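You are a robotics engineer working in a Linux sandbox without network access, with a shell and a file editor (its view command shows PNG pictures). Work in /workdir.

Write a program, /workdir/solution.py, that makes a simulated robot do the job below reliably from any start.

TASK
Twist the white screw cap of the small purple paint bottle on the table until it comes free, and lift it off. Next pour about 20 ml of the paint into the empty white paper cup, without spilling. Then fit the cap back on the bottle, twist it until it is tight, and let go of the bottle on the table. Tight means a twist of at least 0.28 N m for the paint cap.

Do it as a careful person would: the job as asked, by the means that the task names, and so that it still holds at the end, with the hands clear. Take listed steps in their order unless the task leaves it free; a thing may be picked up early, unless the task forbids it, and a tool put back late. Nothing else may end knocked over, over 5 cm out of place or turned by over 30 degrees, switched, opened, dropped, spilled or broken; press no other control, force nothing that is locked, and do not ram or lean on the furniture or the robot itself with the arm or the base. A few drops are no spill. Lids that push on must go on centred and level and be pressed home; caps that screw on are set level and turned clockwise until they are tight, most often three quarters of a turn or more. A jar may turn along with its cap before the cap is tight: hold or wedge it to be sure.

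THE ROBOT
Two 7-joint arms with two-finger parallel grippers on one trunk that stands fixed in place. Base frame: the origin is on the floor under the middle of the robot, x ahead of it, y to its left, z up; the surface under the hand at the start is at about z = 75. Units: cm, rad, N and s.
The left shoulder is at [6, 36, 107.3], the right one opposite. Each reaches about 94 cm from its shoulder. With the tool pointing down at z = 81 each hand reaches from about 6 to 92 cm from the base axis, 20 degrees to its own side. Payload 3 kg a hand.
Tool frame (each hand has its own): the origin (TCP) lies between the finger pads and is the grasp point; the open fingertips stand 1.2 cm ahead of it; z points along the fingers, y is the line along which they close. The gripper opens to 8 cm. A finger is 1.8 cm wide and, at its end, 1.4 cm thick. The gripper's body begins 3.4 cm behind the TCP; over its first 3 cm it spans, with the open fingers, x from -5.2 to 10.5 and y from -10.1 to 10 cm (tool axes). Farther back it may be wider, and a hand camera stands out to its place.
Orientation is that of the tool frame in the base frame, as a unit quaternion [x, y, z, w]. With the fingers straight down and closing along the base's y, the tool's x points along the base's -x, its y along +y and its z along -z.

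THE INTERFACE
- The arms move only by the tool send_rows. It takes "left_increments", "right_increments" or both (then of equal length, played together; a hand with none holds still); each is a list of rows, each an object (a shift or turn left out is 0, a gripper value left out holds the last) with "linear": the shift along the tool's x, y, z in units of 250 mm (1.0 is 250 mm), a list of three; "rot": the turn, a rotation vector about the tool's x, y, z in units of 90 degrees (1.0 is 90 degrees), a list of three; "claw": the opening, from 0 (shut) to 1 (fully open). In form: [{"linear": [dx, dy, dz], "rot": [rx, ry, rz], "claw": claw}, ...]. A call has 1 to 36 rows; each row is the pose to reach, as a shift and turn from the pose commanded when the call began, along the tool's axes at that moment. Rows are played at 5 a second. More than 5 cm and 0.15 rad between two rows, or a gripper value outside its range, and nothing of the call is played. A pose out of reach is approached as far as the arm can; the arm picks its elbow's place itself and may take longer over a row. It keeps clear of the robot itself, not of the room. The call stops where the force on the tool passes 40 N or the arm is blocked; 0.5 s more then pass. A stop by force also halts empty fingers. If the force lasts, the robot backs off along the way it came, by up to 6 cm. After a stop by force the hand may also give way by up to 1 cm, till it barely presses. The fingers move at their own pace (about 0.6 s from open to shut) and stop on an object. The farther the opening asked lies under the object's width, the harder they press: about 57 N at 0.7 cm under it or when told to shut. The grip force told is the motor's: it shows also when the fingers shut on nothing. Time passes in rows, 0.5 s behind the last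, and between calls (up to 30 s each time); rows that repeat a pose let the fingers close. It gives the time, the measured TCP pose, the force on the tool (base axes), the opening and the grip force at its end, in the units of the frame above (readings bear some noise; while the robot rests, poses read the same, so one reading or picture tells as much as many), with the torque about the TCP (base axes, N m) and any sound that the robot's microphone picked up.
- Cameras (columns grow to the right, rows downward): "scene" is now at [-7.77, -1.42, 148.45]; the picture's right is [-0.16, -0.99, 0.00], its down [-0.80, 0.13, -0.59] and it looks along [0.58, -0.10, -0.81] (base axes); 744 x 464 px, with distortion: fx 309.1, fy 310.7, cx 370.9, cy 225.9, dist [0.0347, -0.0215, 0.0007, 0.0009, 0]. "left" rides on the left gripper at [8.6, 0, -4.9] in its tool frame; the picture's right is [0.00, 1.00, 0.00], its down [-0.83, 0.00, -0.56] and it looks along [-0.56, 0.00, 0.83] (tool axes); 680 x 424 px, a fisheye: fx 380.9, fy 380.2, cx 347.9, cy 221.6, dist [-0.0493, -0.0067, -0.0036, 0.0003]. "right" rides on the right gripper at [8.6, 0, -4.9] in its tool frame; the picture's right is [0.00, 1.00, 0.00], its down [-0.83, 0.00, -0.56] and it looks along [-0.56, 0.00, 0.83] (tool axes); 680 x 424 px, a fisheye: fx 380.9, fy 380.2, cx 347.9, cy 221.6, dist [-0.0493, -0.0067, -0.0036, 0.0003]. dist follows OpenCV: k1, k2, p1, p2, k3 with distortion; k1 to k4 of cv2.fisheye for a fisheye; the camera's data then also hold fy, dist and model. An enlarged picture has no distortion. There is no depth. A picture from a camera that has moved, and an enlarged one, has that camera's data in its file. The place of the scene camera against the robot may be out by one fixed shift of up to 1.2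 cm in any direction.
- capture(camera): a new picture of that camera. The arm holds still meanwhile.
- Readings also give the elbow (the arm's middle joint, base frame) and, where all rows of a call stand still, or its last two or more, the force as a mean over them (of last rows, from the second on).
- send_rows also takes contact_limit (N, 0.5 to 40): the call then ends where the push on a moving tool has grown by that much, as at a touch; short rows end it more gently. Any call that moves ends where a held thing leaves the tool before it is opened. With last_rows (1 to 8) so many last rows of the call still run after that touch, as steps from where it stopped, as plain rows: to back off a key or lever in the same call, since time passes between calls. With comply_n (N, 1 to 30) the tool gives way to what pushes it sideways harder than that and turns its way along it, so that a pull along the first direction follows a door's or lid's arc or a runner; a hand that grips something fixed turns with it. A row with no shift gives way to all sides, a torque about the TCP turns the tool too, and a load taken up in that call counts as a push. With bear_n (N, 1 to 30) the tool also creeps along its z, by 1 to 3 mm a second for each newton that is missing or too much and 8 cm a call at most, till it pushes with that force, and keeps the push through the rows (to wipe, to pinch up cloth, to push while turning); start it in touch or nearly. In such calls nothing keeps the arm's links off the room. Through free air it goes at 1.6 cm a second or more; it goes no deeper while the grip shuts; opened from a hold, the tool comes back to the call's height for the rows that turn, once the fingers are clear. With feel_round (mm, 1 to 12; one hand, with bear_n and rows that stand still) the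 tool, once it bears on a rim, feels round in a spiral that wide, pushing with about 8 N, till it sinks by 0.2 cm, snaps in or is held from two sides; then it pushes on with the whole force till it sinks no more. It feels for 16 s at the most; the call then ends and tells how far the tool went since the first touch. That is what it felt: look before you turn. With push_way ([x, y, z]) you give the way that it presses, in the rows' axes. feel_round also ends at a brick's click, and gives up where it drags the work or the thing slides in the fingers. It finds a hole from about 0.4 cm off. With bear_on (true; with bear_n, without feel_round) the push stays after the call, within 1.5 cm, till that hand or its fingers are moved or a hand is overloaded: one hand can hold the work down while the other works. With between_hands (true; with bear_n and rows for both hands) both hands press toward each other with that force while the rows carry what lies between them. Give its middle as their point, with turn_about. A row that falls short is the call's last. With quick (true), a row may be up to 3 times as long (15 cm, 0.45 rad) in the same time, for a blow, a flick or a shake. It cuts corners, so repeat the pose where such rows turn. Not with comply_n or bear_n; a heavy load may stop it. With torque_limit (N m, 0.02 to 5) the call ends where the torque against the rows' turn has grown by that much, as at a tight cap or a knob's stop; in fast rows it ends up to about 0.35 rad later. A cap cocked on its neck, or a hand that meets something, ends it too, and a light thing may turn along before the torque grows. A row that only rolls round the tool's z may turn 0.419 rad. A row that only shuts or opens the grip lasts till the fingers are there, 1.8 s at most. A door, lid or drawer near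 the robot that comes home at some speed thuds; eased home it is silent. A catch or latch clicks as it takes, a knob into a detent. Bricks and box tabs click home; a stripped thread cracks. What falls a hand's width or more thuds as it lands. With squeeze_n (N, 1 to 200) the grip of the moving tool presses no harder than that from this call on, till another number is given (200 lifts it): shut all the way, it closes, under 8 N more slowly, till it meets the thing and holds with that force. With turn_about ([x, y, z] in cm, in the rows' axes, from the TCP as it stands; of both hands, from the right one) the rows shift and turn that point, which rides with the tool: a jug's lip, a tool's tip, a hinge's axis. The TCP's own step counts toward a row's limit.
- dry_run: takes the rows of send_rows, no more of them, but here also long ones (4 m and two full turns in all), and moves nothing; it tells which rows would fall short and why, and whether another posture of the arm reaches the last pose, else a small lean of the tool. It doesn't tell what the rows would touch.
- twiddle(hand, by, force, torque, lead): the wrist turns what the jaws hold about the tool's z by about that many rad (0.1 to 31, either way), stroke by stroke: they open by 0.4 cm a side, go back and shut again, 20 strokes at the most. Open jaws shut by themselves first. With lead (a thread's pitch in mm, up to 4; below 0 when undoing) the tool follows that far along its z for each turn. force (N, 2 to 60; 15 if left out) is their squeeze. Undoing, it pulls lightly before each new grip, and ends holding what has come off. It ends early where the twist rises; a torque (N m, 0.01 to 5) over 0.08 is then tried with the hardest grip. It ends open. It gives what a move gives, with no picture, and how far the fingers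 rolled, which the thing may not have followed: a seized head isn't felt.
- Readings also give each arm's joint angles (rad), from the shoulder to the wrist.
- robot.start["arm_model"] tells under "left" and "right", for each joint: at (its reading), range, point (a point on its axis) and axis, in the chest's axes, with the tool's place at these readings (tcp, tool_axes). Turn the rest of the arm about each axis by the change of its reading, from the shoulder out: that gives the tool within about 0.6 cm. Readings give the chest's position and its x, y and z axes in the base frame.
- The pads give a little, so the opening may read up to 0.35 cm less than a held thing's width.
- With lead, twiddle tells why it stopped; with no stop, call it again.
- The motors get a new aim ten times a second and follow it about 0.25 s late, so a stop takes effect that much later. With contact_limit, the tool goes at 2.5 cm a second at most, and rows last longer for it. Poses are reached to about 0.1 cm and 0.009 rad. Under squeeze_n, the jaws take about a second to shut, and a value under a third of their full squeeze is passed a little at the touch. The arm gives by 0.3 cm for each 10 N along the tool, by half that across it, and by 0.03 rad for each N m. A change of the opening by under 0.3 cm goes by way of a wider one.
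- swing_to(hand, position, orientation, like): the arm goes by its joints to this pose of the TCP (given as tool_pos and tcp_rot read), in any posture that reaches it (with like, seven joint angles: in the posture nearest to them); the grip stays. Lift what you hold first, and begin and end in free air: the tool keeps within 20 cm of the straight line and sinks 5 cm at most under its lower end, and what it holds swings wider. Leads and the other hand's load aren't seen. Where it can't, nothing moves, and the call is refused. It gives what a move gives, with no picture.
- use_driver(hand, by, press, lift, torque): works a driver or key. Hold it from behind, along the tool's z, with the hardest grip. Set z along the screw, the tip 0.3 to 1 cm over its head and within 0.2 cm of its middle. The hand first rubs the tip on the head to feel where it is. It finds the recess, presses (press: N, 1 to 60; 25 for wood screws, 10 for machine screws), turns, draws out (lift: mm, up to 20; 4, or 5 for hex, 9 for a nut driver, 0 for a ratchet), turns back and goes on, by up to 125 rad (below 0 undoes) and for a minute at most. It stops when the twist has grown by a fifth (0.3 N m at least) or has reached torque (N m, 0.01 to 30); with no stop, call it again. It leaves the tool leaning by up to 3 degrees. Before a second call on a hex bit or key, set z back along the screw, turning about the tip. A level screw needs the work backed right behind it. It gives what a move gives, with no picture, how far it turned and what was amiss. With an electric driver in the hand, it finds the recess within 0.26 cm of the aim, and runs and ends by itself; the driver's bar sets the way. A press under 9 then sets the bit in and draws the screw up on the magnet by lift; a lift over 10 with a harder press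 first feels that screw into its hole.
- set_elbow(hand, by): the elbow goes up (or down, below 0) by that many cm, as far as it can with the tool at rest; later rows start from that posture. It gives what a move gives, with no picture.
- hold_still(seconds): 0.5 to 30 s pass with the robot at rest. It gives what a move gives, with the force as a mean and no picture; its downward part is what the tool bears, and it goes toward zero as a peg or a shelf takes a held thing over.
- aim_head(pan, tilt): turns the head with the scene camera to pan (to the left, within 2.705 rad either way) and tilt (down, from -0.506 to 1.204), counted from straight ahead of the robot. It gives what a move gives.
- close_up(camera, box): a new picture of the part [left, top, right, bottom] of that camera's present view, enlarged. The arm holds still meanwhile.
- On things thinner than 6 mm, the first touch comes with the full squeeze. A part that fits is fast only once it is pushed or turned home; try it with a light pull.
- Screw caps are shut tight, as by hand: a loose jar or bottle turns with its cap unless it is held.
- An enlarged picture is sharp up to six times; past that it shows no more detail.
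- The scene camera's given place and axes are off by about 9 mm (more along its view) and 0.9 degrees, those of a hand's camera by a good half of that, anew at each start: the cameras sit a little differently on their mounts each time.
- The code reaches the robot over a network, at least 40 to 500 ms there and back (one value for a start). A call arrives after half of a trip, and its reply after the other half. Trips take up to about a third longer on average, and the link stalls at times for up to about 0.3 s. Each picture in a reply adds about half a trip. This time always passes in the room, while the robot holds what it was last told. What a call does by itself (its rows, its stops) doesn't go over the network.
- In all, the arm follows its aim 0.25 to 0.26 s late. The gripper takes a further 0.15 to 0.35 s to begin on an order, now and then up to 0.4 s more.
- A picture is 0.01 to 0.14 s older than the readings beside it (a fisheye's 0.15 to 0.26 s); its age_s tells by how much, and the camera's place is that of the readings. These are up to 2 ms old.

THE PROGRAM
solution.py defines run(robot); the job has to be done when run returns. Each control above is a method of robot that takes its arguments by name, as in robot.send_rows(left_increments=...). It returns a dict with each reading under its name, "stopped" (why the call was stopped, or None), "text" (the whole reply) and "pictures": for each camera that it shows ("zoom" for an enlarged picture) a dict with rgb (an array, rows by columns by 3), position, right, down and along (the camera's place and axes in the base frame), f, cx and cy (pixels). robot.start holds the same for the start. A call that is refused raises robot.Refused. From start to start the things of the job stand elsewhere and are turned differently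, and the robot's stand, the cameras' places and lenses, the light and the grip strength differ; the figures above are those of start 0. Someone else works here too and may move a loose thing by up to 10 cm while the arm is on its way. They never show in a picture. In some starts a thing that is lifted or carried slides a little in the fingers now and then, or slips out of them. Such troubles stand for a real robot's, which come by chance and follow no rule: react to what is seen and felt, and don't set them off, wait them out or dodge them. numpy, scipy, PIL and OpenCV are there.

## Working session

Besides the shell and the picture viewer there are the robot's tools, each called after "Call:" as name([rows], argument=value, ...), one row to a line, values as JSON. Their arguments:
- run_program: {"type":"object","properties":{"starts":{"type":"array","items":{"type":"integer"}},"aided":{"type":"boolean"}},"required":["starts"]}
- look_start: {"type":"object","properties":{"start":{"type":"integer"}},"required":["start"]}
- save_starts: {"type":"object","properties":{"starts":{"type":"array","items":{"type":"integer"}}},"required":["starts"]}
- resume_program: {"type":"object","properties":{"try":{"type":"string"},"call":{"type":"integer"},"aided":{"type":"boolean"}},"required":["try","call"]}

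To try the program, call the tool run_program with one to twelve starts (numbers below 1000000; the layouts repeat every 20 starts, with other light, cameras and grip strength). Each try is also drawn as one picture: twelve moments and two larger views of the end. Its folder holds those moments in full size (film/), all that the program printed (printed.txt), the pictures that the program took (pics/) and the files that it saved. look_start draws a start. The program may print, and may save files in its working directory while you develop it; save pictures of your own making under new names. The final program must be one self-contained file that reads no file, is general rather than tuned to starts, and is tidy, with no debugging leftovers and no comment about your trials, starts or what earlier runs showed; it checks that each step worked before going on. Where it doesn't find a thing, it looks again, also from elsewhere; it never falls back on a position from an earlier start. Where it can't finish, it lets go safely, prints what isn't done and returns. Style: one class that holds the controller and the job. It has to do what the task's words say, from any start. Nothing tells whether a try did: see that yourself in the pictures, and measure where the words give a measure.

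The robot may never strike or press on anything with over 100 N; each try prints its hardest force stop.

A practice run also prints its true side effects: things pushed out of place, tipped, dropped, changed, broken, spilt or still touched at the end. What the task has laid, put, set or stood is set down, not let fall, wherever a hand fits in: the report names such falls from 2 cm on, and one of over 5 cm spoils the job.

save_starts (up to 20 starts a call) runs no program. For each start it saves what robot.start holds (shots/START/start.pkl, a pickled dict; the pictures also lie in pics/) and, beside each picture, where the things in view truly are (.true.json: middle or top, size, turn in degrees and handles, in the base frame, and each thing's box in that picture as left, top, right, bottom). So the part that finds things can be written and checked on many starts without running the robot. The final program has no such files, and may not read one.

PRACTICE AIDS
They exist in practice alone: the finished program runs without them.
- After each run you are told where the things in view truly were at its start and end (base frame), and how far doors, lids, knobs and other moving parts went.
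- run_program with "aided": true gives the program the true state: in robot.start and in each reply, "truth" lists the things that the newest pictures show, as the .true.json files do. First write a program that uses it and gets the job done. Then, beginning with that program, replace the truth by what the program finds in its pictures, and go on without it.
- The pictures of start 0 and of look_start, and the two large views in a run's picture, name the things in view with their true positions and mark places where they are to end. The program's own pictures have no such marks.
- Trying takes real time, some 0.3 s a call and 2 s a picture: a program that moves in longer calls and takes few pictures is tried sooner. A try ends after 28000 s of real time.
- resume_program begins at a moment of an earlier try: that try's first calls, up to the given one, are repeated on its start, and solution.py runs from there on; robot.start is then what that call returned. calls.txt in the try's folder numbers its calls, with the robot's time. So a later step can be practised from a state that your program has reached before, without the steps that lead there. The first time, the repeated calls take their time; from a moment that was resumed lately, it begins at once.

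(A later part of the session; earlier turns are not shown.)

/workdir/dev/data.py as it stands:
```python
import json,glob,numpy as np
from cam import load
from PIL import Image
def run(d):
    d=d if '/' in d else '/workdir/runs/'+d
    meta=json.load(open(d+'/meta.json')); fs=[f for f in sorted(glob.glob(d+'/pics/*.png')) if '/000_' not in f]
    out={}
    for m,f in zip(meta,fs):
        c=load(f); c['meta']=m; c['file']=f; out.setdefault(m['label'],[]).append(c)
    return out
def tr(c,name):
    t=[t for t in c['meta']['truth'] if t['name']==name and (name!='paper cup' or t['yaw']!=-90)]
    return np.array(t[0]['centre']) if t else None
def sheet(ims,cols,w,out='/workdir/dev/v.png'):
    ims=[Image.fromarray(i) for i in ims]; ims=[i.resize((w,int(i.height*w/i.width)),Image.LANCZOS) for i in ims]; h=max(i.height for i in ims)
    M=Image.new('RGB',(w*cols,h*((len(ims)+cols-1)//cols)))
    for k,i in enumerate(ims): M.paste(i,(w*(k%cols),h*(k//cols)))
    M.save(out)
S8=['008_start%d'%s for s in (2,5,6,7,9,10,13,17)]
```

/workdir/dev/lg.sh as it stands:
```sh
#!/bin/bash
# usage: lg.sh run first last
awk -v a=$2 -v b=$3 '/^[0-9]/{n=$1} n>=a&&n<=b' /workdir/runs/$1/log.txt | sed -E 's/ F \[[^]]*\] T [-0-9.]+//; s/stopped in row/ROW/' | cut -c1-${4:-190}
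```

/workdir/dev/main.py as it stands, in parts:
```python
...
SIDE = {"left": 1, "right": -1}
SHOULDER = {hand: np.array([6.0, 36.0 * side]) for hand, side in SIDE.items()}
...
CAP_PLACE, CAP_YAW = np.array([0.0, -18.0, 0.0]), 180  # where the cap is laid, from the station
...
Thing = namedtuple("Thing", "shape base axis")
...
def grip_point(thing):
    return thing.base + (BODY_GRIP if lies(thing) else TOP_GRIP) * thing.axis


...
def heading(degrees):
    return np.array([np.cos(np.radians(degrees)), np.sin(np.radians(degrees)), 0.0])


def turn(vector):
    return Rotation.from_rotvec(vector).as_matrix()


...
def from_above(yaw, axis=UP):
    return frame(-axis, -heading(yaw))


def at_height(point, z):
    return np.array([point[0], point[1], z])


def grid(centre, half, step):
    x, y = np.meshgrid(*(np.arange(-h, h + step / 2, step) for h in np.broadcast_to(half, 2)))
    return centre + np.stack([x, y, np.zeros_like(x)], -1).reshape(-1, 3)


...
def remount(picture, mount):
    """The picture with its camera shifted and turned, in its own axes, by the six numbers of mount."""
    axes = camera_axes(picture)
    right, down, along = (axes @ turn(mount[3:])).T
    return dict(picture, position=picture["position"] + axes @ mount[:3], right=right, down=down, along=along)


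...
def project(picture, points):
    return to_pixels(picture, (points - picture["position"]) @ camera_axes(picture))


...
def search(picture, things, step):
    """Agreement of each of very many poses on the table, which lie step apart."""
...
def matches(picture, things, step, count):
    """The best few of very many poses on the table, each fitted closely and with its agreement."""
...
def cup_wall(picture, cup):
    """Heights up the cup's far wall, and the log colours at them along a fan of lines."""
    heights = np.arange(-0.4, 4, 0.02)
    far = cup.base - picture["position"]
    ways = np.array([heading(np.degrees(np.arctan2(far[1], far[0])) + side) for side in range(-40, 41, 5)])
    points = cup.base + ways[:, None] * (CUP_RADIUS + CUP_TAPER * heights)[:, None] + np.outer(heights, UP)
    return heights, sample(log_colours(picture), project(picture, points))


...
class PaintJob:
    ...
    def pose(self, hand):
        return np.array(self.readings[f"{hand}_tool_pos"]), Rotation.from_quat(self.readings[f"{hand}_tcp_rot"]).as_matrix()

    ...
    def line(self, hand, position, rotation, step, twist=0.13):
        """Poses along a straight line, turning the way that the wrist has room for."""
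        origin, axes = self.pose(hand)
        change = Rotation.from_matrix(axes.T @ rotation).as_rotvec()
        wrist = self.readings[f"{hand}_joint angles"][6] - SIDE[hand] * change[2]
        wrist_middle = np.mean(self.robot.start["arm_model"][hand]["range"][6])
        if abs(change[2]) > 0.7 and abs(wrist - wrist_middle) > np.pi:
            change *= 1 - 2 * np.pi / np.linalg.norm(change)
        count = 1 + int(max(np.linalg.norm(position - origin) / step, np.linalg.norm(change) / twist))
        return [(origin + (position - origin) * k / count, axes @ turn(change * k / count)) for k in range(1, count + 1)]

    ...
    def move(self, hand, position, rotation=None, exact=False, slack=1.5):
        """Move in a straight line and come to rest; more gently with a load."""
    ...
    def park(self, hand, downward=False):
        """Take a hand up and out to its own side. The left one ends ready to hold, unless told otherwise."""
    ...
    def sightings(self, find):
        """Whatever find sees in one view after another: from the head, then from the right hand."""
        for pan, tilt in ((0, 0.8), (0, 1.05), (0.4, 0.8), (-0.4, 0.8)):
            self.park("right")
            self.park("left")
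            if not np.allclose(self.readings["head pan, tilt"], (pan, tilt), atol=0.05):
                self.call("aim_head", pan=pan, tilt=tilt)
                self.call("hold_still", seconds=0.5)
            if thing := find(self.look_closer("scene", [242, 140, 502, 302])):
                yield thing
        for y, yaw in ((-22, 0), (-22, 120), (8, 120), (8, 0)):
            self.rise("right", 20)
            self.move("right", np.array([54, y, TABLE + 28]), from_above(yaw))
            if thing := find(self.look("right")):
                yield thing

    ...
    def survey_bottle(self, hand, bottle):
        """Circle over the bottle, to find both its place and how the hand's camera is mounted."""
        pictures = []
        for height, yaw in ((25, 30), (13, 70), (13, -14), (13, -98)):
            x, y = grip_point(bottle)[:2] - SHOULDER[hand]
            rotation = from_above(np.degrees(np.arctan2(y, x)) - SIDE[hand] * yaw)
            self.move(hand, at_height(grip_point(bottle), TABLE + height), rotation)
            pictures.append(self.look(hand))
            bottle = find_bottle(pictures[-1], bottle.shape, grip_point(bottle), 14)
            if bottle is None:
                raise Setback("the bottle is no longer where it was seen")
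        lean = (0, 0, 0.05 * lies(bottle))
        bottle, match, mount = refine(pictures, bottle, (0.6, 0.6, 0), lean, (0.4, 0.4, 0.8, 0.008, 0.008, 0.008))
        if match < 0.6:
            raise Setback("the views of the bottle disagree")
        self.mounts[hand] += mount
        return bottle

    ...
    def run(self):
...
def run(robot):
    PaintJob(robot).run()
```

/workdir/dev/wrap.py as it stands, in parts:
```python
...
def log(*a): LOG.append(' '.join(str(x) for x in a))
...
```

```bash
cd /workdir; for r in 013_start7 013_start32; do n=$(grep -B1 VOL runs/$r/log.txt | head -1 | cut -d' ' -f1); dev/lg.sh $r $((n-3)) $((n+8)) 170 | grep -v FIT; echo; done; grep -A28 FAULT runs/013_start24/log.txt | grep -v FIT | sed -E 's/ F \[[^]]*\] T [-0-9.]+//' | cut -c1-170; grep "'cap'" runs/013_start24/log.txt | tail -2; grep -A30 flip_cap runs/013_start32/log.txt | sed -E 's/ T [-0-9.]+//'| head -42 | cut -c1-180
```

```text
80 212.7 pour/pour/move l [79.15, -2.62, 91.42] q [ 0.6  0.9 -0.2  1.4  1.2  0.4 -2.2] w 7.99 3.21 
81 214.6 pour/pour/move l [78.15, -5.52, 86.47] q [ 0.6  1.  -0.1  1.3  1.3  0.4 -2.2] w 7.99 3.24 
82 214.6 PIC pour [('bottle', [77.9, -6.2, 86.9], 60), ('cup', [76.6, -9.7, 78.8], 0)]
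83 214.6 PIC measure_paint [('bottle', [77.9, -6.2, 86.9], 60), ('cup', [76.6, -9.7, 78.8], 0)]
   VOL 0.0 floor 0.32 tilt 59.9
84 216.9 rise/shift/move r [74.52, -24.2, 97.56] q [-0.8  0.7  1.   2.  -0.8  0.2 -3.3] w 7.99 3.24 
85 219.3 rise/shift/move l [78.19, -5.51, 94.98] q [ 0.7  0.8 -0.2  1.4  1.1  0.5 -2.1] w 7.99 3.24 
86 226.5 meet_at_station/park/move l [44.87, 41.85, 106.05] q [-0.2  0.1 -0.5  2.3  1.1  2.  -2.6] w 7.99 3.24 
87 229.5 inspect_bottle/meet_at_station/move r [50.51, -18.14, 97.5] q [-0.9 -0.2  1.3  2.4  0.3  0.8 -3. ] w 7.99 3.24 
88 235.4 inspect_bottle/meet_at_station/move l [50.89, 0.21, 88.51] q [ 0.4  0.5 -0.   2.2  1.9  1.5 -2.8] w 7.99 3.24 
89 239.2 over_bottle/over_bottle/move r [50.92, 0.08, 98.04] q [-1.2 -0.7  1.8  2.   0.8  1.1 -1.4] w 7.99 3.24 
90 239.2 PIC inspect_bottle [('bottle', [50.9, 0.1, 89.3], 0), ('cup', [76.6, -9.7, 78.8], 0), ('cap', [56.6, -10.0, 75.7], 0)]
91 243.3 over_bottle/over_bottle/move r [50.76, -0.03, 97.97] q [-1.4 -0.4  2.   2.1  0.4  0.9 -2.8] w 7.99 3.24 

52 140.5 pour/pour/move l [84.81, 9.68, 91.38] q [ 0.5  0.9 -0.2  1.3  1.2  0.6 -2.3] w 8.01 3.16 
53 142.4 pour/pour/move l [83.68, 6.78, 86.21] q [ 0.5  1.  -0.2  1.3  1.3  0.6 -2.4] w 8.01 3.16 
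54 142.4 PIC pour [('bottle', [83.4, 6.0, 86.7], 60), ('cup', [82.0, 2.5, 78.8], 0)]
55 142.4 PIC measure_paint [('bottle', [83.4, 6.0, 86.7], 60), ('cup', [82.0, 2.5, 78.8], 0)]
   VOL 0.0 floor 0.32 tilt 59.9
56 144.4 rise/shift/move r [79.91, -12.0, 97.41] q [-0.3  0.7  0.7  1.7 -0.5  0.2 -3.3] w 8.01 3.16 
57 146.5 rise/shift/move l [83.74, 6.79, 95.0] q [ 0.5  0.8 -0.3  1.3  1.2  0.6 -2.3] w 8.01 3.17 
58 153.1 meet_at_station/park/move l [44.98, 41.87, 106.12] q [-0.2  0.1 -0.5  2.3  1.1  2.  -2.6] w 8.01 3.17 
59 155.8 inspect_bottle/meet_at_station/move r [55.09, -17.9, 97.43] q [-0.4  0.1  0.7  2.3 -0.1  0.8 -2.7] w 8.01 3.17 
60 161.8 inspect_bottle/meet_at_station/move l [54.76, 0.03, 88.37] q [ 0.4  0.6 -0.   2.1  1.9  1.5 -2.7] w 8.01 3.16 
61 165.7 over_bottle/over_bottle/move r [54.86, -0.03, 97.78] q [ 0.1  0.3  0.6  1.9 -0.2  0.9 -0.8] w 8.01 3.16 
62 165.7 PIC inspect_bottle [('bottle', [54.8, 0.0, 89.3], 0), ('cup', [82.0, 2.5, 78.8], 0), ('cap', [55.7, -5.8, 75.7], 180)]
63 169.6 over_bottle/over_bottle/move r [54.74, 0.13, 97.94] q [-0.1  0.4  0.8  1.9 -0.4  1.  -2.3] w 8.01 3.17 

FAULT off2
74 185.9 over_bottle/shift/move r [51.37, -0.15, 97.39] q [-1.9 -0.2  2.5  2.1  0.2  0.9 -3.6] w 2.56 3.11 
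75 187.2 lower_cap/over_bottle/drop r [51.36, -0.15, 97.39] q [-1.9 -0.2  2.5  2.1  0.2  0.9 -3.6] w 5.59 3.11 
76 188.8 lower_cap/over_bottle/drop r [51.36, -0.15, 97.39] q [-1.9 -0.2  2.5  2.1  0.2  0.9 -3.6] w 0.0 3.11 
77 194.4 over_bottle/over_bottle/move r [49.74, -0.06, 97.74] q [-1.5 -0.3  2.2  2.1  0.3  0.9 -1.1] w 0.0 3.11 
78 194.4 PIC inspect_bottle [('bottle', [49.8, 0.0, 89.2], 0), ('cup', [73.0, -18.6, 78.8], 0), ('cap', [83.4, -7.3, 76.6], 90)]
79 198.8 over_bottle/over_bottle/move r [49.87, -0.21, 97.84] q [-1.7 -0.2  2.4  2.1  0.2  0.9 -2.6] w 0.0 3.11 
80 198.8 PIC inspect_bottle [('bottle', [49.8, 0.0, 89.2], 0), ('cup', [73.0, -18.6, 78.8], 0), ('cap', [83.4, -7.3, 76.6], 90)]
81 201.3 close_bottle/fetch_cap/release r [49.87, -0.21, 97.84] q [-1.7 -0.2  2.4  2.1  0.2  0.9 -2.6] w 8.01 3.11 
82 203.9 close_bottle/fetch_cap/move r [49.64, -17.92, 97.89] q [-1.9  0.2  2.2  2.4 -0.2  0.8 -2.6] w 8.01 3.11 
83 205.9 fetch_cap/approach_cap/move r [49.99, -18.13, 90.07] q [-1.8 -0.1  2.2  2.5  0.2  0.6 -2.9] w 8.01 3.11 
84 205.9 PIC approach_cap [('bottle', [49.8, 0.0, 89.2], 0), ('cup', [73.0, -18.6, 78.8], 0), ('cap', [83.4, -7.3, 76.6], 90)]
85 208.7 rise/shift/move r [49.97, -17.96, 94.84] q [-1.8  0.   2.2  2.5 -0.1  0.7 -2.7] w 8.01 3.11 
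86 215.0 sightings/park/move r [44.97, -42.1, 106.05] q [-2.4  0.7  2.3  2.5 -0.5  1.2  0.3] w 8.01 3.11 
87 220.6 look_for/sightings/park r [45.04, -41.94, 105.99] q [-0.  -0.5 -0.1  2.6 -0.1  1.  -0.1] w 8.01 3.11 
88 223.3 park/shift/move l [49.9, 12.03, 89.69] q [ 0.2  0.5 -0.1  2.4  1.7  1.6 -2.8] w 8.01 3.11 
89 225.3 rise/shift/move l [49.71, 12.04, 95.04] q [ 0.2  0.3 -0.2  2.4  1.7  1.6 -2.7] w 8.01 3.11 
90 230.1 sightings/park/move l [45.37, 41.91, 105.92] q [-0.2  0.2 -0.5  2.3  1.1  2.  -2.6] w 8.01 3.11 
91 230.1 PIC sightings [('bottle', [45.4, 41.9, 106.9], 1), ('cup', [73.0, -18.6, 78.8], 0)]
92 234.2 sightings/park/move l [45.02, 42.03, 105.99] q [-0.2  0.2 -0.5  2.3  1.1  2.  -2.6] w 8.01 3.11 
93 235.6 fetch_cap/look_for/sightings r [45.02, -41.99, 105.98] q [-0.  -0.5 -0.1  2.6 -0.1  1.  -0.1] w 8.01 3.11 
329 850.3 PIC inspect_bottle [('bottle', [49.8, 0.1, 89.6], 0), ('cup', [73.0, -18.6, 78.8], 0), ('cap', [83.4, -7.3, 76.6], 90)]
342 876.1 PIC stand_bottle [('bottle', [49.8, 0.1, 79.4], 0), ('cup', [73.0, -18.6, 78.8], 0), ('cap', [83.4, -7.3, 76.6], 90)]
87 215.6 flip_cap/lower_cap/touch r [55.0, 0.09, 95.07] q [ 0.   0.4  0.6  2.  -0.3  0.9 -0.7] w 2.6 3.17 F [0.4, 0.6, 1.5] stopped in row 10 (right hand): the force on the tool ch
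88 216.8 fetch_cap/flip_cap/release r [54.99, 0.09, 95.07] q [ 0.   0.4  0.6  2.  -0.3  0.9 -0.7] w 5.59 3.17 F [0.0, 0.6, 0.5] 
89 218.7 flip_cap/shift/move r [54.98, -11.95, 98.11] q [-0.2  0.1  0.6  2.2 -0.1  0.9 -1. ] w 5.59 3.17 F [0.2, -0.6, 0.1] 
90 222.4 fetch_cap/flip_cap/move r [55.03, -11.91, 94.27] q [-0.6  0.6  0.8  2.3  1.4  1.2 -2.7] w 5.59 3.17 F [-0.3, 0.1, 0.1] 
91 224.4 fetch_cap/flip_cap/move r [54.92, 0.11, 94.28] q [-0.4  0.7  0.8  2.2  1.6  1.  -2.7] w 5.59 3.17 F [0.9, -0.1, 0.0] 
92 225.6 fetch_cap/flip_cap/move r [55.02, 0.11, 94.32] q [-0.4  0.7  0.8  2.2  1.6  1.  -2.7] w 5.59 3.17 F [-0.2, -0.9, 0.4] 
93 226.7 fetch_cap/flip_cap/grip r [55.01, 0.12, 94.31] q [-0.4  0.7  0.8  2.2  1.6  1.  -2.7] w 2.59 3.17 F [0.6, -0.2, 0.4] 
94 228.4 flip_cap/shift/move r [55.15, 0.13, 98.79] q [-0.5  0.6  0.9  2.2  1.6  1.1 -2.6] w 2.58 3.17 F [0.5, 0.4, -0.2] 
95 234.6 fetch_cap/flip_cap/move r [54.89, 0.1, 98.83] q [-0.5  0.6  0.9  2.2  1.6  1.   0.5] w 2.58 3.17 F [0.2, 0.3, 0.9] 
96 236.2 fetch_cap/flip_cap/move r [55.0, 0.09, 94.91] q [-0.5  0.7  0.9  2.2  1.6  1.   0.4] w 2.58 3.17 F [-0.1, -0.9, 0.1] 
97 237.8 fetch_cap/flip_cap/touch r [55.09, 0.13, 94.45] q [-0.5  0.7  0.9  2.2  1.6  1.   0.4] w 2.58 3.17 F [0.1, 0.1, 0.0] stopped in row 6 (right hand): the force on the tool c
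98 238.9 fetch_cap/flip_cap/release r [55.09, 0.13, 94.44] q [-0.5  0.7  0.9  2.2  1.6  1.   0.4] w 5.6 3.17 F [0.1, 0.1, -0.4] 
99 240.9 flip_cap/shift/move r [55.06, -11.88, 97.44] q [-0.7  0.5  0.8  2.3  1.4  1.2  0.5] w 5.6 3.17 F [-0.3, 0.3, 0.2] 
100 245.4 flip_cap/park/move r [45.12, -42.08, 105.97] q [-0.8 -0.6  0.6  2.6  0.3  1.1 -0.4] w 5.6 3.17 F [-0.9, 0.3, 0.0] 
101 247.4 fetch_cap/flip_cap/park r [45.01, -42.02, 105.97] q [-0.  -0.5 -0.1  2.6 -0.1  1.  -0.1] w 5.6 3.17 F [0.5, -0.9, -0.4] 
102 248.6 flip_cap/grip_top/release r [44.99, -42.01, 105.98] q [-0.  -0.5 -0.1  2.6 -0.   1.  -0.1] w 4.78 3.17 F [-0.4, 0.2, -0.3] 
103 254.8 over_bottle/over_bottle/move r [54.99, 0.08, 96.73] q [-1.4 -1.3  1.5  1.8  1.3  1.5  2. ] w 4.78 3.17 F [-1.4, -0.5, 0.2] 
104 256.1 over_bottle/over_bottle/move r [54.97, 0.1, 93.83] q [-1.3 -1.3  1.6  1.9  1.3  1.5  2. ] w 4.78 3.17 F [-0.2, 0.6, 1.0] 
105 257.6 flip_cap/grip_top/grip r [54.97, 0.11, 93.84] q [-1.3 -1.3  1.6  1.9  1.3  1.5  2. ] w 2.72 3.17 F [-0.5, 0.7, 0.0] 
106 260.6 flip_cap/pull_cap/touch r [55.01, 0.21, 96.16] q [-1.3 -1.3  1.5  1.9  1.3  1.5  2. ] w 2.72 3.17 F [0.2, -0.4, -0.2] 
107 261.9 rise/shift/move r [55.02, 0.19, 97.47] q [-1.3 -1.3  1.5  1.8  1.3  1.5  2. ] w 2.72 3.17 F [-0.3, 0.5, -0.7] 
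108 261.9 PIC lower_cap [('bottle', [54.9, 0.1, 89.1], 0), ('cup', [82.0, 2.5, 78.8], 0), ('cap', [55.1, 0.4, 97.3], 24)]
   FIT check_slide paint cap [55.15  0.13 88.67] [-0.  0.  1.] d [ 0.12 -0.04  0.31] 0.42  ERR [ 0.05 -0.23 -0.23]
109 263.7 over_bottle/over_bottle/move r [54.97, 0.2, 95.39] q [-1.3 -1.3  1.5  1.9  1.3  1.5  2. ] w 2.72 3.17 F [-0.2, 0.7, 0.5] 
110 267.8 seat_cap/lower_cap/touch r [55.01, 0.17, 93.62] q [-1.3 -1.3  1.6  1.9  1.3  1.5  2. ] w 2.72 3.17 F [-0.8, -0.4, 0.3] stopped in row 18 (right hand): the force on the to
   GAP 0.22
   GAP 0.22
111 268.8 screw_on/screw_on/roll r [55.01, 0.06, 93.65] q [-1.4 -1.7  1.3  1.9  1.6  1.8  2.1] w 2.72 3.17 F [0.3, 1.1, 0.9] 
112 268.8 screw_on/screw_on/roll r [55.01, 0.06, 93.65] q [-1.4 -1.7  1.3  1.9  1.6  1.8  2.1] w 2.72 3.17 F [0.3, 1.1, 0.9] 
113 270.0 unscrew/grip_top/release r [55.02, 0.06, 93.65] q [-1.4 -1.7  1.3  1.9  1.6  1.8  2.1] w 4.8 3.17 F [0.2, 0.1, -0.1] 
114 272.8 over_bottle/over_bottle/move r [54.95, 0.19, 93.63] q [-1.4 -1.4  1.5  1.9  1.4  1.6  1.1] w 4.8 3.17 F [-0.3, 0.2, -0.4] 
115 274.1 unscrew/grip_top/grip r [54.93, 0.18, 93.63] q [-1.4 -1.4  1.5  1.9  1.4  1.6  1.1] w 2.61 3.17 F [-1.8, -0.6, 0.3] 
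116 281.9 uncap/unscrew/roll r [54.97, 0.12, 93.86] q [-1.3 -1.2  1.7  1.9  1.2  1.4 -2.4] w 2.61 3.25 F [2.4, -2.4, -1.8] 
117 286.0 uncap/unscrew/roll r [54.84, 0.28, 94.05] q [-2.2 -0.3  2.9  2.   0.1  0.8 -3.6] w 2.61 3.25 F [2.7, -3.6, -2.7] 
118 289.7 unscrew/pull_cap/touch r [54.83, 0.25, 96.42] q [-2.2 -0.3  2.8  2.   0.1  0.9 -3.7] w 2.61 3.25 F [-0.3, 0.2, 0.0] 
119 293.6 set_down/set_down/move r [55.14, -17.92, 96.33] q [-2.  -0.1  2.3  2.3  0.1  0.8 -2.9] w 2.61 3.25 F [-0.2, -0.3, -1.1] 
120 296.8 set_down/set_down/move r [55.07, -18.08, 78.08] q [-2.2 -0.6  2.7  2.3  0.6  0.4 -3.2] w 2.61 3.25 F [0.5, 0.0, -0.5] 
121 299.5 set_down/set_down/touch r [55.06, -17.99, 76.33] q [-2.2 -0.6  2.7  2.2  0.7  0.4 -3.3] w 2.61 3.22 F [0.4, -0.6, -0.8] stopped in row 11 (right hand): the force on the t
122 300.9 set_down/set_down/release r [55.06, -17.99, 76.32] q [-2.2 -0.6  2.7  2.2  0.7  0.4 -3.3] w 8.0 3.22 F [0.3, 0.4, -0.1] 
123 303.4 rise/shift/move r [55.05, -17.97, 97.91] q [-1.9 -0.1  2.2  2.3  0.1  0.8 -2.8] w 8.0 3.22 F [-0.3, -0.2, -0.5] 
124 307.2 over_bottle/over_bottle/move r [55.04, 0.29, 97.62] q [-1.7 -0.4  2.2  1.9  0.4  1.  -1.2] w 8.0 3.22 F [0.9, 0.2, -0.2] 
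125 307.2 PIC inspect_bottle [('bottle', [54.9, 0.1, 89.1], 0), ('cup', [82.0, 2.5, 78.8], 0), ('cap', [55.1, -18.0, 75.7], 0)]
```

```bash
cd /workdir; for r in runs/01[0-3]_start*; do [ -f $r/log.txt ] || continue; python3 - $r <<'E'
import sys,re
L=open(sys.argv[1]+'/log.txt').read().split('\n'); prev=None; prevl=None
for i,l in enumerate(L):
    m=re.search(r' w ([\d.]+) ([\d.]+) ',l)
    if not m: continue
    w=float(m[1])
    if prev and prev>2 and prev<3.6 and w<prev-0.6 and 'drop' not in l:
        nxt=[x for x in L[i:] if 'PIC' in x and "'cap'" in x][:1]
        print(sys.argv[1][5:],l.split(' q ')[0],'from',re.search(r'\[.*?\]',prevl)[0],'->',re.findall(r"\('(?:cap|bottle)'.*?\)",nxt[0]) if nxt else None)
    prev=w; prevl=l
E
done; ls -d runs/01[0-3]_start* | wc -l
```

```text
010_start2 40 81.8 lay_cap_down/set_down/move r [47.04, -16.0, 80.13] from [47.11, -16.09, 97.02] -> ["('bottle', [46.9, 28.1, 99.5], 0)", "('cap', [47.1, -15.9, 75.7], 0)"]
010_start2 87 145.1 seat_cap/meet_at_station/move r [47.03, -16.0, 78.44] from [47.12, -15.98, 78.45] -> ["('bottle', [47.0, 28.0, 99.9], 1)", "('cap', [46.7, -15.6, 75.7], 0)"]
011_start20 27 51.7 open_bottle/hold_bottle/move r [51.05, 5.89, 90.68] from [57.4, 15.17, 85.99] -> ["('bottle', [54.7, 11.1, 79.4], 0)", "('cap', [54.7, 11.1, 83.4], 0)"]
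011_start20 61 130.3 lay_cap_down/set_down/move r [47.17, -15.92, 77.99] from [47.01, -15.95, 97.08] -> ["('bottle', [47.1, 28.0, 99.0], 1)", "('cap', [47.9, -15.8, 75.7], 0)"]
011_start20 114 214.2 rise/shift/move r [46.99, -15.91, 97.49] from [46.93, 0.05, 88.34] -> ["('bottle', [46.9, 27.9, 98.8], 1)", "('cap', [47.3, -16.5, 75.7], 0)"]
011_start26 27 51.3 open_bottle/hold_bottle/move r [49.44, -4.8, 91.72] from [57.16, -19.46, 85.96] -> ["('bottle', [45.6, -9.4, 76.6], 91)", "('cap', [41.7, -8.9, 76.6], 91)"]
011_start31 38 79.5 pour/lay_cap_down/move r [47.16, -16.05, 97.16] from [47.01, -0.0, 96.92] -> ["('bottle', [46.9, 28.0, 99.8], 0)", "('cap', [47.3, -14.9, 75.7], 0)"]
012_start24 20 44.1 pick_up/shift/move r [56.82, 7.13, 85.94] from [56.85, 7.16, 84.02] -> ["('bottle', [56.7, 7.1, 79.4], 0)", "('cap', [56.7, 7.1, 83.4], 0)"]
012_start24 39 85.4 uncap/hold_bottle/move r [50.23, 0.52, 93.43] from [56.73, 7.0, 86.0] -> ["('bottle', [53.7, 3.7, 79.4], 0)", "('cap', [53.7, 3.7, 83.4], 0)"]
33
```

```bash
cd /workdir/dev; cat > t14.py <<'E'
from t7 import *
import time,glob
def lying(shape,pts,h,step):
    ways=np.array([M.heading(d) for d in range(0,360,step)])
    return M.Thing(shape,(pts[:,None]-h*ways).reshape(-1,3),np.tile(ways,(len(pts),1)))
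ims=[]
for d,true in (('013_start24',(83.4,-7.3,76.6)),('013_start29',(58.3,-29.3,76.4))):
    P=run(d); cs=P['sightings'][2:10]
    for c in cs:
        c=M.remount(c,np.array(c['meta']['mount'])); t0=time.time()
        r=list(M.matches(c,lying(M.CAP,M.grid(M.at_height(M.WORK_CENTRE,76.45),M.WORK_HALF,0.5),8.25,20),0.5,6))
        o=sorted([(round(float(m),2),round(float(np.linalg.norm(t.base+8.25*t.axis-true)),1)) for t,m in r])[::-1]
        uv=M.project(c,np.array(true)); print(d,c['meta']['n'],uv,o[:4],round(time.time()-t0,1))
        u,v=np.clip(uv,-40,900).astype(int); im=np.pad(c['rgb'],((100,700),(100,400),(0,0))); ims.append(im[v+60:v+140,u+60:u+140])
sheet(ims,8,200)
E
python3 t14.py
```

```text
013_start24 91 [424.91 141.81] [(0.63, 0.5), (0.57, 44.1), (0.53, 9.3), (0.52, 49.2)] 5.8
013_start24 95 [ 429.08 -123.34] [(0.51, 49.2), (0.49, 49.1), (0.47, 47.6), (0.41, 38.6)] 3.5
013_start24 98 [743.45 198.56] [(0.49, 49.3), (0.49, 41.1), (0.49, 41.1), (0.48, 41.3)] 4.2
013_start24 101 [117.25 167.4 ] [(0.63, 0.5), (0.52, 11.4), (0.52, 9.3), (0.51, 22.9)] 4.0
013_start24 103 [456.76 325.62] [(0.57, 22.5), (0.56, 22.4), (0.54, 36.9), (0.53, 37.6)] 4.9
013_start24 105 [ 45.34 112.65] [(0.55, 7.4), (0.52, 39.3), (0.48, 5.9), (0.47, 7.8)] 5.3
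013_start24 107 [ 148.32 -144.16] [(0.52, 43.9), (0.51, 31.6), (0.49, 55.4), (0.48, 56.3)] 3.6
013_start24 109 [227.53 324.86] [(0.63, 0.3), (0.55, 1.5), (0.5, 47.0), (0.5, 29.6)] 5.3
013_start29 75 [670.75 292.52] [(0.7, 3.1), (0.67, 3.2), (0.62, 3.1), (0.61, 3.1)] 5.4
013_start29 82 [679.84   7.6 ] [(0.7, 3.2), (0.68, 3.2), (0.63, 3.2), (0.63, 3.1)] 3.1
013_start29 89 [1025.    444.68] [(0.56, 71.5), (0.56, 71.5), (0.56, 71.1), (0.53, 69.5)] 3.7
013_start29 92 [348.74 252.26] [(0.68, 2.4), (0.62, 2.6), (0.61, 2.3), (0.6, 2.5)] 3.7
013_start29 97 [266.59 141.04] [(0.65, 0.2), (0.52, 0.3), (0.51, 28.1), (0.51, 19.0)] 4.5
013_start29 102 [342.86  -6.08] [(0.55, 28.8), (0.54, 40.1), (0.53, 32.1), (0.52, 69.2)] 5.0
013_start29 104 [ 506.07 -187.43] [(0.51, 64.3), (0.51, 64.3), (0.51, 59.0), (0.5, 65.6)] 3.4
013_start29 106 [ 41.64 159.95] [(0.68, 0.5), (0.68, 0.5), (0.65, 0.4), (0.61, 0.7)] 5.2
```

View /workdir/dev/v.png

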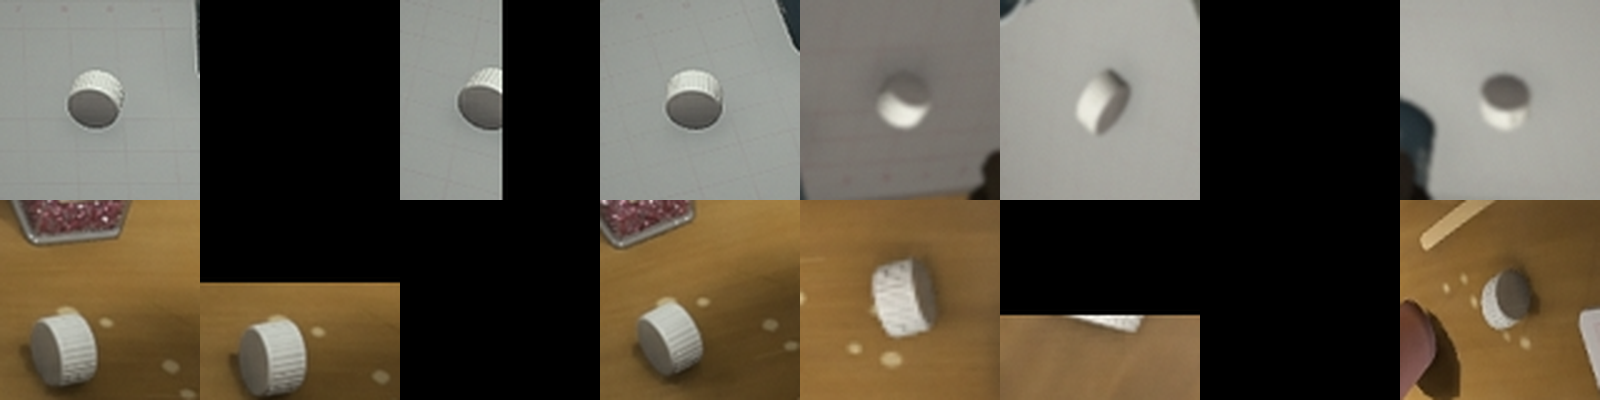

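```bash
cd /workdir/dev; python3 - <<'E'
s=open('main.py').read()
def rep(a,b):
    global s
    assert s.count(a)==1,a
    s=s.replace(a,b)
rep('''            self.park("left")
            self.move("right", at_height(self.station + CAP_PLACE, self.pose("right")[0][2]), from_above(CAP_YAW))
''','''            self.park("left")
            self.park("right")
''')
rep('''def turn(vector):''','''def bearing(vector):
    return np.degrees(np.arctan2(vector[1], vector[0]))


def turn(vector):''')
rep('''        wrist = self.readings[f"{hand}_joint angles"][6] - SIDE[hand] * change[2]
''','''        swing = np.radians(bearing(position[:2] - SHOULDER[hand]) - bearing(origin[:2] - SHOULDER[hand]))
        wrist = self.readings[f"{hand}_joint angles"][6] - SIDE[hand] * (change[2] - swing * axes[2, 2])
''')
rep('''    far = cup.base - picture["position"]
    ways = np.array([heading(np.degrees(np.arctan2(far[1], far[0])) + side) for side in range(-40, 41, 5)])
''','''    ways = np.array([heading(bearing(cup.base - picture["position"]) + side) for side in range(-40, 41, 5)])
''')
rep('''            x, y = grip_point(bottle)[:2] - SHOULDER[hand]
            rotation = from_above(np.degrees(np.arctan2(y, x)) - SIDE[hand] * yaw)
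''','''            rotation = from_above(bearing(grip_point(bottle)[:2] - SHOULDER[hand]) - SIDE[hand] * yaw)
''')
open('main.py','w').write(s)
E
cd /workdir; for r in 013_start25 013_start30 013_start13 013_start15 013_start7; do echo $r; grep -E "roll|watch_cup/move|lower_cap/touch|set_down/touch|GAP" runs/$r/log.txt | sed -E 's/ F \[[^]]*\]//; s/stopped.*/STOP/' | awk '!(/screw_on\/roll/ && ++k>3)' | uniq | cut -c1-140; done
```

```text
013_start25
46 112.3 set_down/set_down/touch r [54.52, -2.61, 76.65] q [ 0.8  0.6 -0.1  2.   0.2  0.5  1.3] w 3.24 8.02 T 0.02 STOP
81 229.0 uncap/unscrew/roll r [52.1, -0.15, 94.59] q [ 0.6  0.3  0.1  2.1 -0.   0.8 -1.7] w 2.56 3.23 T 0.0 
82 233.4 uncap/unscrew/roll r [52.06, -0.18, 94.69] q [ 0.4  0.3  0.3  2.1 -0.1  0.8 -3.5] w 2.56 3.23 T 0.04 
86 246.2 set_down/set_down/touch r [52.18, -17.93, 76.71] q [ 0.3  0.5  0.1  2.4 -0.1  0.3 -2.7] w 2.56 3.23 T 0.02 STOP
96 273.8 pour/watch_cup/move r [83.22, -17.18, 97.27] q [-0.4  0.8  0.7  1.6 -0.4  0.2 -3.5] w 7.98 3.23 T 0.02 
98 277.9 pour/watch_cup/move r [82.29, -16.28, 91.18] q [-0.4  0.9  0.7  1.6 -0.7  0.2 -3.3] w 7.98 3.23 T -0.01 
129 354.6 seat_cap/lower_cap/touch r [52.26, 0.07, 93.86] q [-0.4  0.6  1.1  2.  -0.6  0.9 -3.1] w 2.58 3.24 T -0.01 STOP
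   GAP 0.33
130 362.7 screw_on/screw_on/roll r [52.25, 0.05, 93.64] q [ 0.2  0.3  0.5  2.1 -0.2  0.8  0.2] w 2.58 3.24 T 0.01 
131 365.5 screw_on/screw_on/roll r [52.24, 0.07, 93.59] q [ 0.3  0.3  0.4  2.1 -0.1  0.8  1. ] w 2.58 3.24 T -0.23 STOP
132 366.9 screw_on/screw_on/roll r [52.24, 0.05, 93.59] q [ 0.3  0.3  0.4  2.1 -0.1  0.8  1. ] w 2.58 3.24 T 0.29 
140 380.1 set_down/set_down/touch r [52.13, 0.01, 83.98] q [ 0.4  0.5  0.3  2.1 -0.2  0.6  1.2] w 2.58 8.01 T 0.03 STOP
013_start30
26 55.5 set_down/set_down/touch l [49.2, -0.07, 84.05] q [ 0.9  0.4 -0.2  2.2  0.1  0.6  1.9] w 8.02 2.57 T 0.0 STOP
52 114.8 uncap/unscrew/roll r [49.39, 0.03, 94.14] q [ 0.6  0.2  0.1  2.2 -0.   0.8 -1.7] w 2.58 3.24 T -0.04 
53 119.0 uncap/unscrew/roll r [49.45, 0.06, 94.42] q [ 0.4  0.2  0.3  2.1 -0.1  0.8 -3.4] w 2.58 3.24 T 0.02 
57 131.1 set_down/set_down/touch r [49.19, -17.97, 76.44] q [ 0.3  0.4  0.1  2.5 -0.1  0.2 -2.7] w 2.58 3.24 T 0.04 STOP
67 155.7 pour/watch_cup/move r [69.56, -14.44, 97.18] q [-0.4  0.5  0.7  2.2 -0.3 -0.  -3.4] w 8.01 3.24 T -0.01 
69 158.6 pour/watch_cup/move r [68.84, -15.47, 91.13] q [-0.3  0.6  0.5  2.2 -0.5 -0.1 -3.3] w 8.01 3.24 T 0.0 
101 223.9 seat_cap/lower_cap/touch r [49.03, 0.05, 94.78] q [-0.5  0.7  1.3  2.1 -0.8  1.  -3. ] w 2.58 3.24 T -0.01 STOP
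   GAP 1.15
   GAP 0.27
103 236.4 screw_on/screw_on/roll r [48.99, 0.27, 93.58] q [-0.   0.3  0.7  2.2 -0.3  0.8  0.3] w 2.58 3.23 T 0.04 
104 239.1 screw_on/screw_on/roll r [49.0, 0.28, 93.57] q [ 0.1  0.3  0.6  2.2 -0.2  0.8  1.1] w 2.58 3.23 T -0.19 STOP
105 239.9 screw_on/screw_on/roll r [49.0, 0.29, 93.57] q [ 0.1  0.3  0.6  2.2 -0.2  0.8  1.1] w 2.58 3.23 T 0.18 
117 255.5 set_down/set_down/touch r [49.2, -0.01, 84.08] q [ 0.3  0.5  0.4  2.2 -0.4  0.6  1.5] w 2.58 7.98 T -0.02 STOP
013_start13
28 70.8 uncap/unscrew/roll r [53.95, 0.09, 94.18] q [ 0.6  0.3  0.   2.  -0.   0.8 -1.8] w 2.59 3.19 T -0.02 
29 75.3 uncap/unscrew/roll r [53.92, -0.05, 94.37] q [ 0.4  0.3  0.3  2.  -0.1  0.8 -3.5] w 2.59 3.19 T 0.01 
33 88.2 set_down/set_down/touch r [53.99, -17.8, 76.38] q [ 0.3  0.5  0.1  2.3 -0.1  0.3 -2.7] w 2.59 3.19 T -0.01 STOP
43 115.2 pour/watch_cup/move r [78.18, -2.42, 97.03] q [ 0.   0.7  0.4  1.6 -0.4  0.2 -3.2] w 8.04 3.18 T -0.02 
45 118.6 pour/watch_cup/move r [82.28, -0.9, 91.16] q [ 0.1  0.9  0.4  1.4 -0.4  0.2 -3.3] w 8.04 3.18 T -0.02 
78 193.3 seat_cap/lower_cap/touch r [53.77, -0.25, 94.89] q [ 0.   0.4  0.6  2.  -0.3  0.9 -3.4] w 2.59 3.18 T 0.03 STOP
   GAP 1.14
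   GAP 0.31
80 206.5 screw_on/screw_on/roll r [53.71, 0.02, 93.63] q [ 0.5  0.3  0.2  2.  -0.1  0.8  0.1] w 2.6 3.18 T 0.01 
81 209.3 screw_on/screw_on/roll r [53.72, -0.06, 93.64] q [ 0.6  0.3  0.   2.  -0.   0.8  0.9] w 2.6 3.14 T -0.17 STOP
82 210.3 screw_on/screw_on/roll r [53.75, -0.05, 93.64] q [ 0.6  0.3  0.   2.  -0.   0.8  0.9] w 2.6 3.14 T 0.17 
132 340.6 set_down/set_down/touch r [53.95, 0.01, 84.07] q [ 1.   0.5 -0.4  2.   0.3  0.7 -1.2] w 2.59 8.0 T 0.0 STOP
013_start15
60 176.4 uncap/unscrew/roll r [50.72, -0.15, 94.08] q [ 0.6  0.2  0.1  2.1 -0.   0.8 -1.7] w 2.57 3.22 T -0.01 
61 180.7 uncap/unscrew/roll r [50.73, -0.18, 94.22] q [ 0.4  0.2  0.3  2.1 -0.1  0.8 -3.5] w 2.57 3.22 T 0.0 
65 193.3 set_down/set_down/touch r [50.86, -18.13, 76.4] q [ 0.3  0.5  0.1  2.4 -0.1  0.3 -2.7] w 2.57 3.22 T -0.02 STOP
75 219.7 pour/watch_cup/move r [76.41, -16.99, 97.04] q [-0.4  0.6  0.7  1.9 -0.3  0.1 -3.5] w 8.02 3.22 T -0.01 
77 223.2 pour/watch_cup/move r [77.05, -15.85, 91.3] q [-0.3  0.8  0.6  1.9 -0.6  0.  -3.3] w 8.02 3.22 T 0.04 
110 296.6 seat_cap/lower_cap/touch r [50.42, -0.17, 95.07] q [-0.4  0.5  1.2  2.1 -0.6  0.9 -3.1] w 2.57 3.22 T -0.01 STOP
   GAP 1.21
   GAP 0.34
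112 309.2 screw_on/screw_on/roll r [50.47, 0.09, 93.84] q [ 0.1  0.3  0.6  2.1 -0.2  0.8  0.2] w 2.57 3.22 T 0.04 
113 312.0 screw_on/screw_on/roll r [50.45, 0.06, 93.76] q [ 0.3  0.3  0.4  2.1 -0.2  0.8  1. ] w 2.57 3.22 T -0.23 STOP
114 312.9 screw_on/screw_on/roll r [50.44, 0.06, 93.75] q [ 0.3  0.3  0.4  2.1 -0.2  0.8  1.1] w 2.57 3.22 T 0.13 
123 327.3 set_down/set_down/touch r [51.12, 0.02, 84.15] q [ 0.3  0.5  0.3  2.1 -0.3  0.6  1.3] w 2.57 7.96 T 0.01 STOP
013_start7
61 159.3 uncap/unscrew/roll r [50.4, -0.03, 94.18] q [ 0.6  0.2  0.1  2.1 -0.   0.8 -1.7] w 2.57 3.23 T -0.02 
62 163.5 uncap/unscrew/roll r [50.36, -0.04, 94.25] q [ 0.4  0.2  0.3  2.1 -0.1  0.8 -3.4] w 2.57 3.23 T 0.0 
66 175.7 set_down/set_down/touch r [56.63, -10.0, 76.43] q [ 0.4  0.6  0.1  2.1 -0.1  0.4 -2.6] w 2.57 3.23 T 0.04 STOP
76 201.0 pour/watch_cup/move r [75.95, -23.45, 97.26] q [-0.7  0.6  0.8  2.  -0.3  0.1 -3.6] w 7.99 3.23 T -0.01 
78 204.1 pour/watch_cup/move r [74.55, -24.16, 91.07] q [-0.6  0.7  0.7  2.  -0.6 -0.  -3.5] w 7.99 3.23 T 0.02 
116 299.4 seat_cap/lower_cap/touch r [50.54, 0.03, 94.22] q [-1.2 -1.2  1.6  2.   1.2  1.4  2.1] w 2.57 3.24 T 0.0 STOP
   GAP 0.23
117 300.6 screw_on/screw_on/roll r [50.49, 0.03, 94.21] q [-1.3 -1.7  1.3  2.   1.6  1.9  2.1] w 2.57 3.24 T -0.01 
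118 300.6 screw_on/screw_on/roll r [50.49, 0.03, 94.21] q [-1.3 -1.7  1.3  2.   1.6  1.9  2.1] w 2.57 3.24 T -0.01 
123 315.4 uncap/unscrew/roll r [50.55, -0.03, 94.22] q [-1.2 -1.1  1.7  2.   1.1  1.3 -2.4] w 2.61 3.24 T -0.07 
124 319.8 uncap/unscrew/roll r [50.52, 0.06, 94.33] q [-1.9 -0.3  2.6  2.1  0.2  0.8 -3.6] w 2.57 3.25 T -0.01 
128 332.1 set_down/set_down/touch r [50.54, -17.96, 76.24] q [-2.2 -0.5  2.7  2.4  0.7  0.4 -3.3] w 2.57 3.22 T -0.01 STOP
151 374.9 seat_cap/lower_cap/touch r [50.58, 0.01, 94.18] q [-2.  -0.3  2.6  2.1  0.2  0.8 -3.6] w 2.58 3.22 T 0.0 STOP
   GAP 0.26
152 382.8 screw_on/screw_on/roll r [50.57, 0.07, 93.95] q [-1.3 -0.6  2.   2.1  0.7  0.9 -0.4] w 2.58 3.22 T 0.01 
161 397.7 set_down/set_down/touch r [50.51, 0.09, 84.06] q [-1.4 -0.9  2.   2.1  1.   0.9  0.5] w 2.58 8.01 T 0.01 STOP
```

```bash
cd /workdir; for r in 013_start30 013_start13 013_start15 013_start25 012_start21 012_start23 012_start28 012_start30 012_start13; do echo $r; grep -E "FIT inspect_bottle|FIT check_slide paint cap|FIT pick_up paint cap|lower_cap/touch|GAP|PIC lower_cap|seat_cap/touch" runs/$r/log.txt | sed -E 's/ q \[.*//; s/\[[^]]*\] d / d /' | tail -7 | cut -c1-160; done
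```

```text
013_start30
   FIT inspect_bottle paint bottle [49.07  0.14 84.67]  d [-0.02 -0.01 -0.4 ] 0.74  ERR [-0.04 -0.06 -0.03]
   FIT pick_up paint cap [ 49.28 -18.02  67.38]  d [0.08 0.01 0.  ] 0.79  ERR [ 0.08 -0.02  0.08]
99 219.8 PIC lower_cap [('bottle', [49.1, 0.2, 89.1], 0), ('cup', [71.1, -0.9, 78.8], 0), ('cap', [49.1, 0.2, 96.6], 0)]
   FIT check_slide paint cap [49.16  0.17 88.16]  d [-0.05 -0.06 -0.08] 0.61  ERR [-0.02 -0.05 -0.04]
101 223.9 seat_cap/lower_cap/touch r [49.03, 0.05, 94.78]
   GAP 1.15
   GAP 0.27
013_start13
   FIT pick_up paint cap [ 54.11 -17.92  67.38]  d [0.09 0.   0.  ] 0.72  ERR [ 0.01 -0.02  0.08]
75 186.9 PIC lower_cap [('bottle', [53.7, -0.1, 89.2], 0), ('cup', [84.4, 13.6, 78.8], 0), ('cap', [53.9, 0.0, 96.8], 0)]
   FIT check_slide paint cap [53.79 -0.11 88.42]  d [-0.04 -0.08 -0.01] 0.56  ERR [-0.08 -0.1   0.02]
78 193.3 seat_cap/lower_cap/touch r [53.77, -0.25, 94.89]
   GAP 1.14
   GAP 0.31
   FIT inspect_bottle paint bottle [53.94 -0.23 84.77]  d [ 0.01 -0.14 -0.21] 0.64  ERR [-0.06 -0.03 -0.03]
013_start15
   FIT inspect_bottle paint bottle [50.58 -0.03 84.94]  d [ 0.02 -0.01 -0.08] 0.66  ERR [ 0.08 -0.04 -0.06]
   FIT pick_up paint cap [ 51.03 -18.15  67.38]  d [ 0.07 -0.02  0.  ] 0.76  ERR [ 0.13 -0.05  0.08]
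107 290.4 PIC lower_cap [('bottle', [50.5, 0.0, 89.4], 0), ('cup', [78.8, -1.4, 78.8], 0), ('cap', [50.8, -0.1, 96.8], 0)]
   FIT check_slide paint cap [50.85 -0.17 88.44]  d [ 0.02 -0.14  0.01] 0.54  ERR [ 0.08 -0.06  0.04]
110 296.6 seat_cap/lower_cap/touch r [50.42, -0.17, 95.07]
   GAP 1.21
   GAP 0.34
013_start25
   FIT inspect_bottle paint bottle [52.23  0.13 84.94]  d [0.02 0.01 0.08] 0.67  ERR [0.12 0.02 0.24]
   FIT pick_up paint cap [ 51.98 -17.88  67.38]  d [-0.19 -0.01  0.  ] 0.62  ERR [-0.22  0.02  0.08]
127 347.9 PIC lower_cap [('bottle', [52.2, 0.1, 89.1], 0), ('cup', [84.5, -2.0, 78.8], 0), ('cap', [52.5, 0.0, 96.8], 1)]
   FIT check_slide paint cap [52.42  0.05 88.6 ]  d [ 0.06 -0.05  0.24] 0.51  ERR [-0.02  0.03  0.2 ]
129 354.6 seat_cap/lower_cap/touch r [52.26, 0.07, 93.86]
   GAP 0.33
   GAP 0.33
012_start21
   FIT inspect_bottle paint bottle [54.97 -0.07 84.9 ]  d [0.02 0.   0.25] 0.65  ERR [-0.05 -0.02  0.2 ]
   FIT inspect_bottle paint bottle [54.94 -0.08 84.66]  d [-0.02  0.02 -0.25] 0.71  ERR [-0.05 -0.02 -0.04]
   FIT pick_up paint cap [ 55.27 -18.04  67.38]  d [ 0.07 -0.03  0.  ] 0.79  ERR [-0.03 -0.04  0.08]
   FIT check_slide paint cap [54.9  -0.05 88.24]  d [-0.04 -0.06 -0.01] 0.62  ERR [-0.07 -0.07  0.04]
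129 300.4 close_bottle/seat_cap/touch r [54.98, -0.04, 93.93]
   GAP 0.32
   GAP 0.32
012_start23
   FIT check_slide paint cap [43.75 -0.   88.14]  d [-0.04 -0.03 -0.04] 0.56  ERR [-0.03 -0.05 -0.06]
   FIT inspect_bottle paint bottle [43.78  0.07 84.84]  d [-0.   -0.    0.07] 0.68  ERR [-0.01  0.07  0.04]
   FIT pick_up paint cap [56.97  5.17 67.38]  d [ 0.01 -0.01  0.  ] 0.88  ERR [0.07 0.07 0.08]
   FIT check_slide paint cap [43.89 -0.02 88.35]  d [-0.05 -0.05 -0.01] 0.58  ERR [ 0.01 -0.01  0.05]
108 289.1 close_bottle/seat_cap/touch r [43.94, 0.03, 94.18]
   GAP 0.3
   GAP 0.3
012_start28
   FIT inspect_bottle paint bottle [48.34 -0.05 85.  ]  d [-0.06  0.02 -0.02] 0.71  ERR [-0.04  0.07  0.  ]
   FIT inspect_bottle paint bottle [48.68 -0.05 84.42]  d [ 0.01 -0.13 -0.34] 0.72  ERR [-0.03  0.07 -0.08]
   FIT pick_up paint cap [ 46.48 -33.98  67.38]  d [ 0.04 -0.02  0.  ] 0.75  ERR [-0.02  0.02  0.08]
   FIT check_slide paint cap [48.26 -0.05 88.36]  d [-0.05 -0.03 -0.12] 0.58  ERR [-0.04 -0.08 -0.04]
100 272.8 close_bottle/seat_cap/touch r [48.57, -0.07, 95.05]
   GAP 1.1
   GAP 0.29
012_start30
   FIT inspect_bottle paint bottle [49.22 -0.14 85.05]  d [-0.03 -0.    0.06] 0.72  ERR [-0.06 -0.04  0.05]
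   FIT inspect_bottle paint bottle [49.06 -0.43 84.91]  d [ 0.02 -0.06 -0.32] 0.73  ERR [-0.05 -0.07  0.01]
   FIT pick_up paint cap [ 48.99 -18.16  67.38]  d [0.09 0.04 0.  ] 0.8  ERR [ 0.09 -0.06  0.08]
   FIT check_slide paint cap [48.88 -0.44 88.38]  d [-0.03 -0.04  0.01] 0.62  ERR [-0.03 -0.07 -0.02]
79 170.8 close_bottle/seat_cap/touch r [48.98, -0.27, 94.11]
   GAP 0.34
   GAP 0.34
012_start13
   FIT inspect_bottle paint bottle [53.92 -0.07 84.93]  d [-0.02 -0.04  0.01] 0.64  ERR [ 0.03 -0.08  0.03]
   FIT inspect_bottle paint bottle [53.88  0.19 84.96]  d [-0.01  0.01 -0.06] 0.63  ERR [-0.02 -0.04 -0.05]
   FIT pick_up paint cap [ 54.13 -18.01  67.38]  d [ 0.09 -0.02  0.  ] 0.74  ERR [ 0.03 -0.01  0.08]
   FIT check_slide paint cap [53.86  0.36 88.58]  d [ 0.02 -0.08 -0.02] 0.6  ERR [-0.07 -0.05 -0.03]
77 188.6 close_bottle/seat_cap/touch r [53.94, 0.08, 94.25]
   GAP 0.38
   GAP 0.38
```

```bash
cd /workdir; cat dev/main.py dev/wrap.py > solution.py; python3 -c "import solution"
```

```text
(no output)
```

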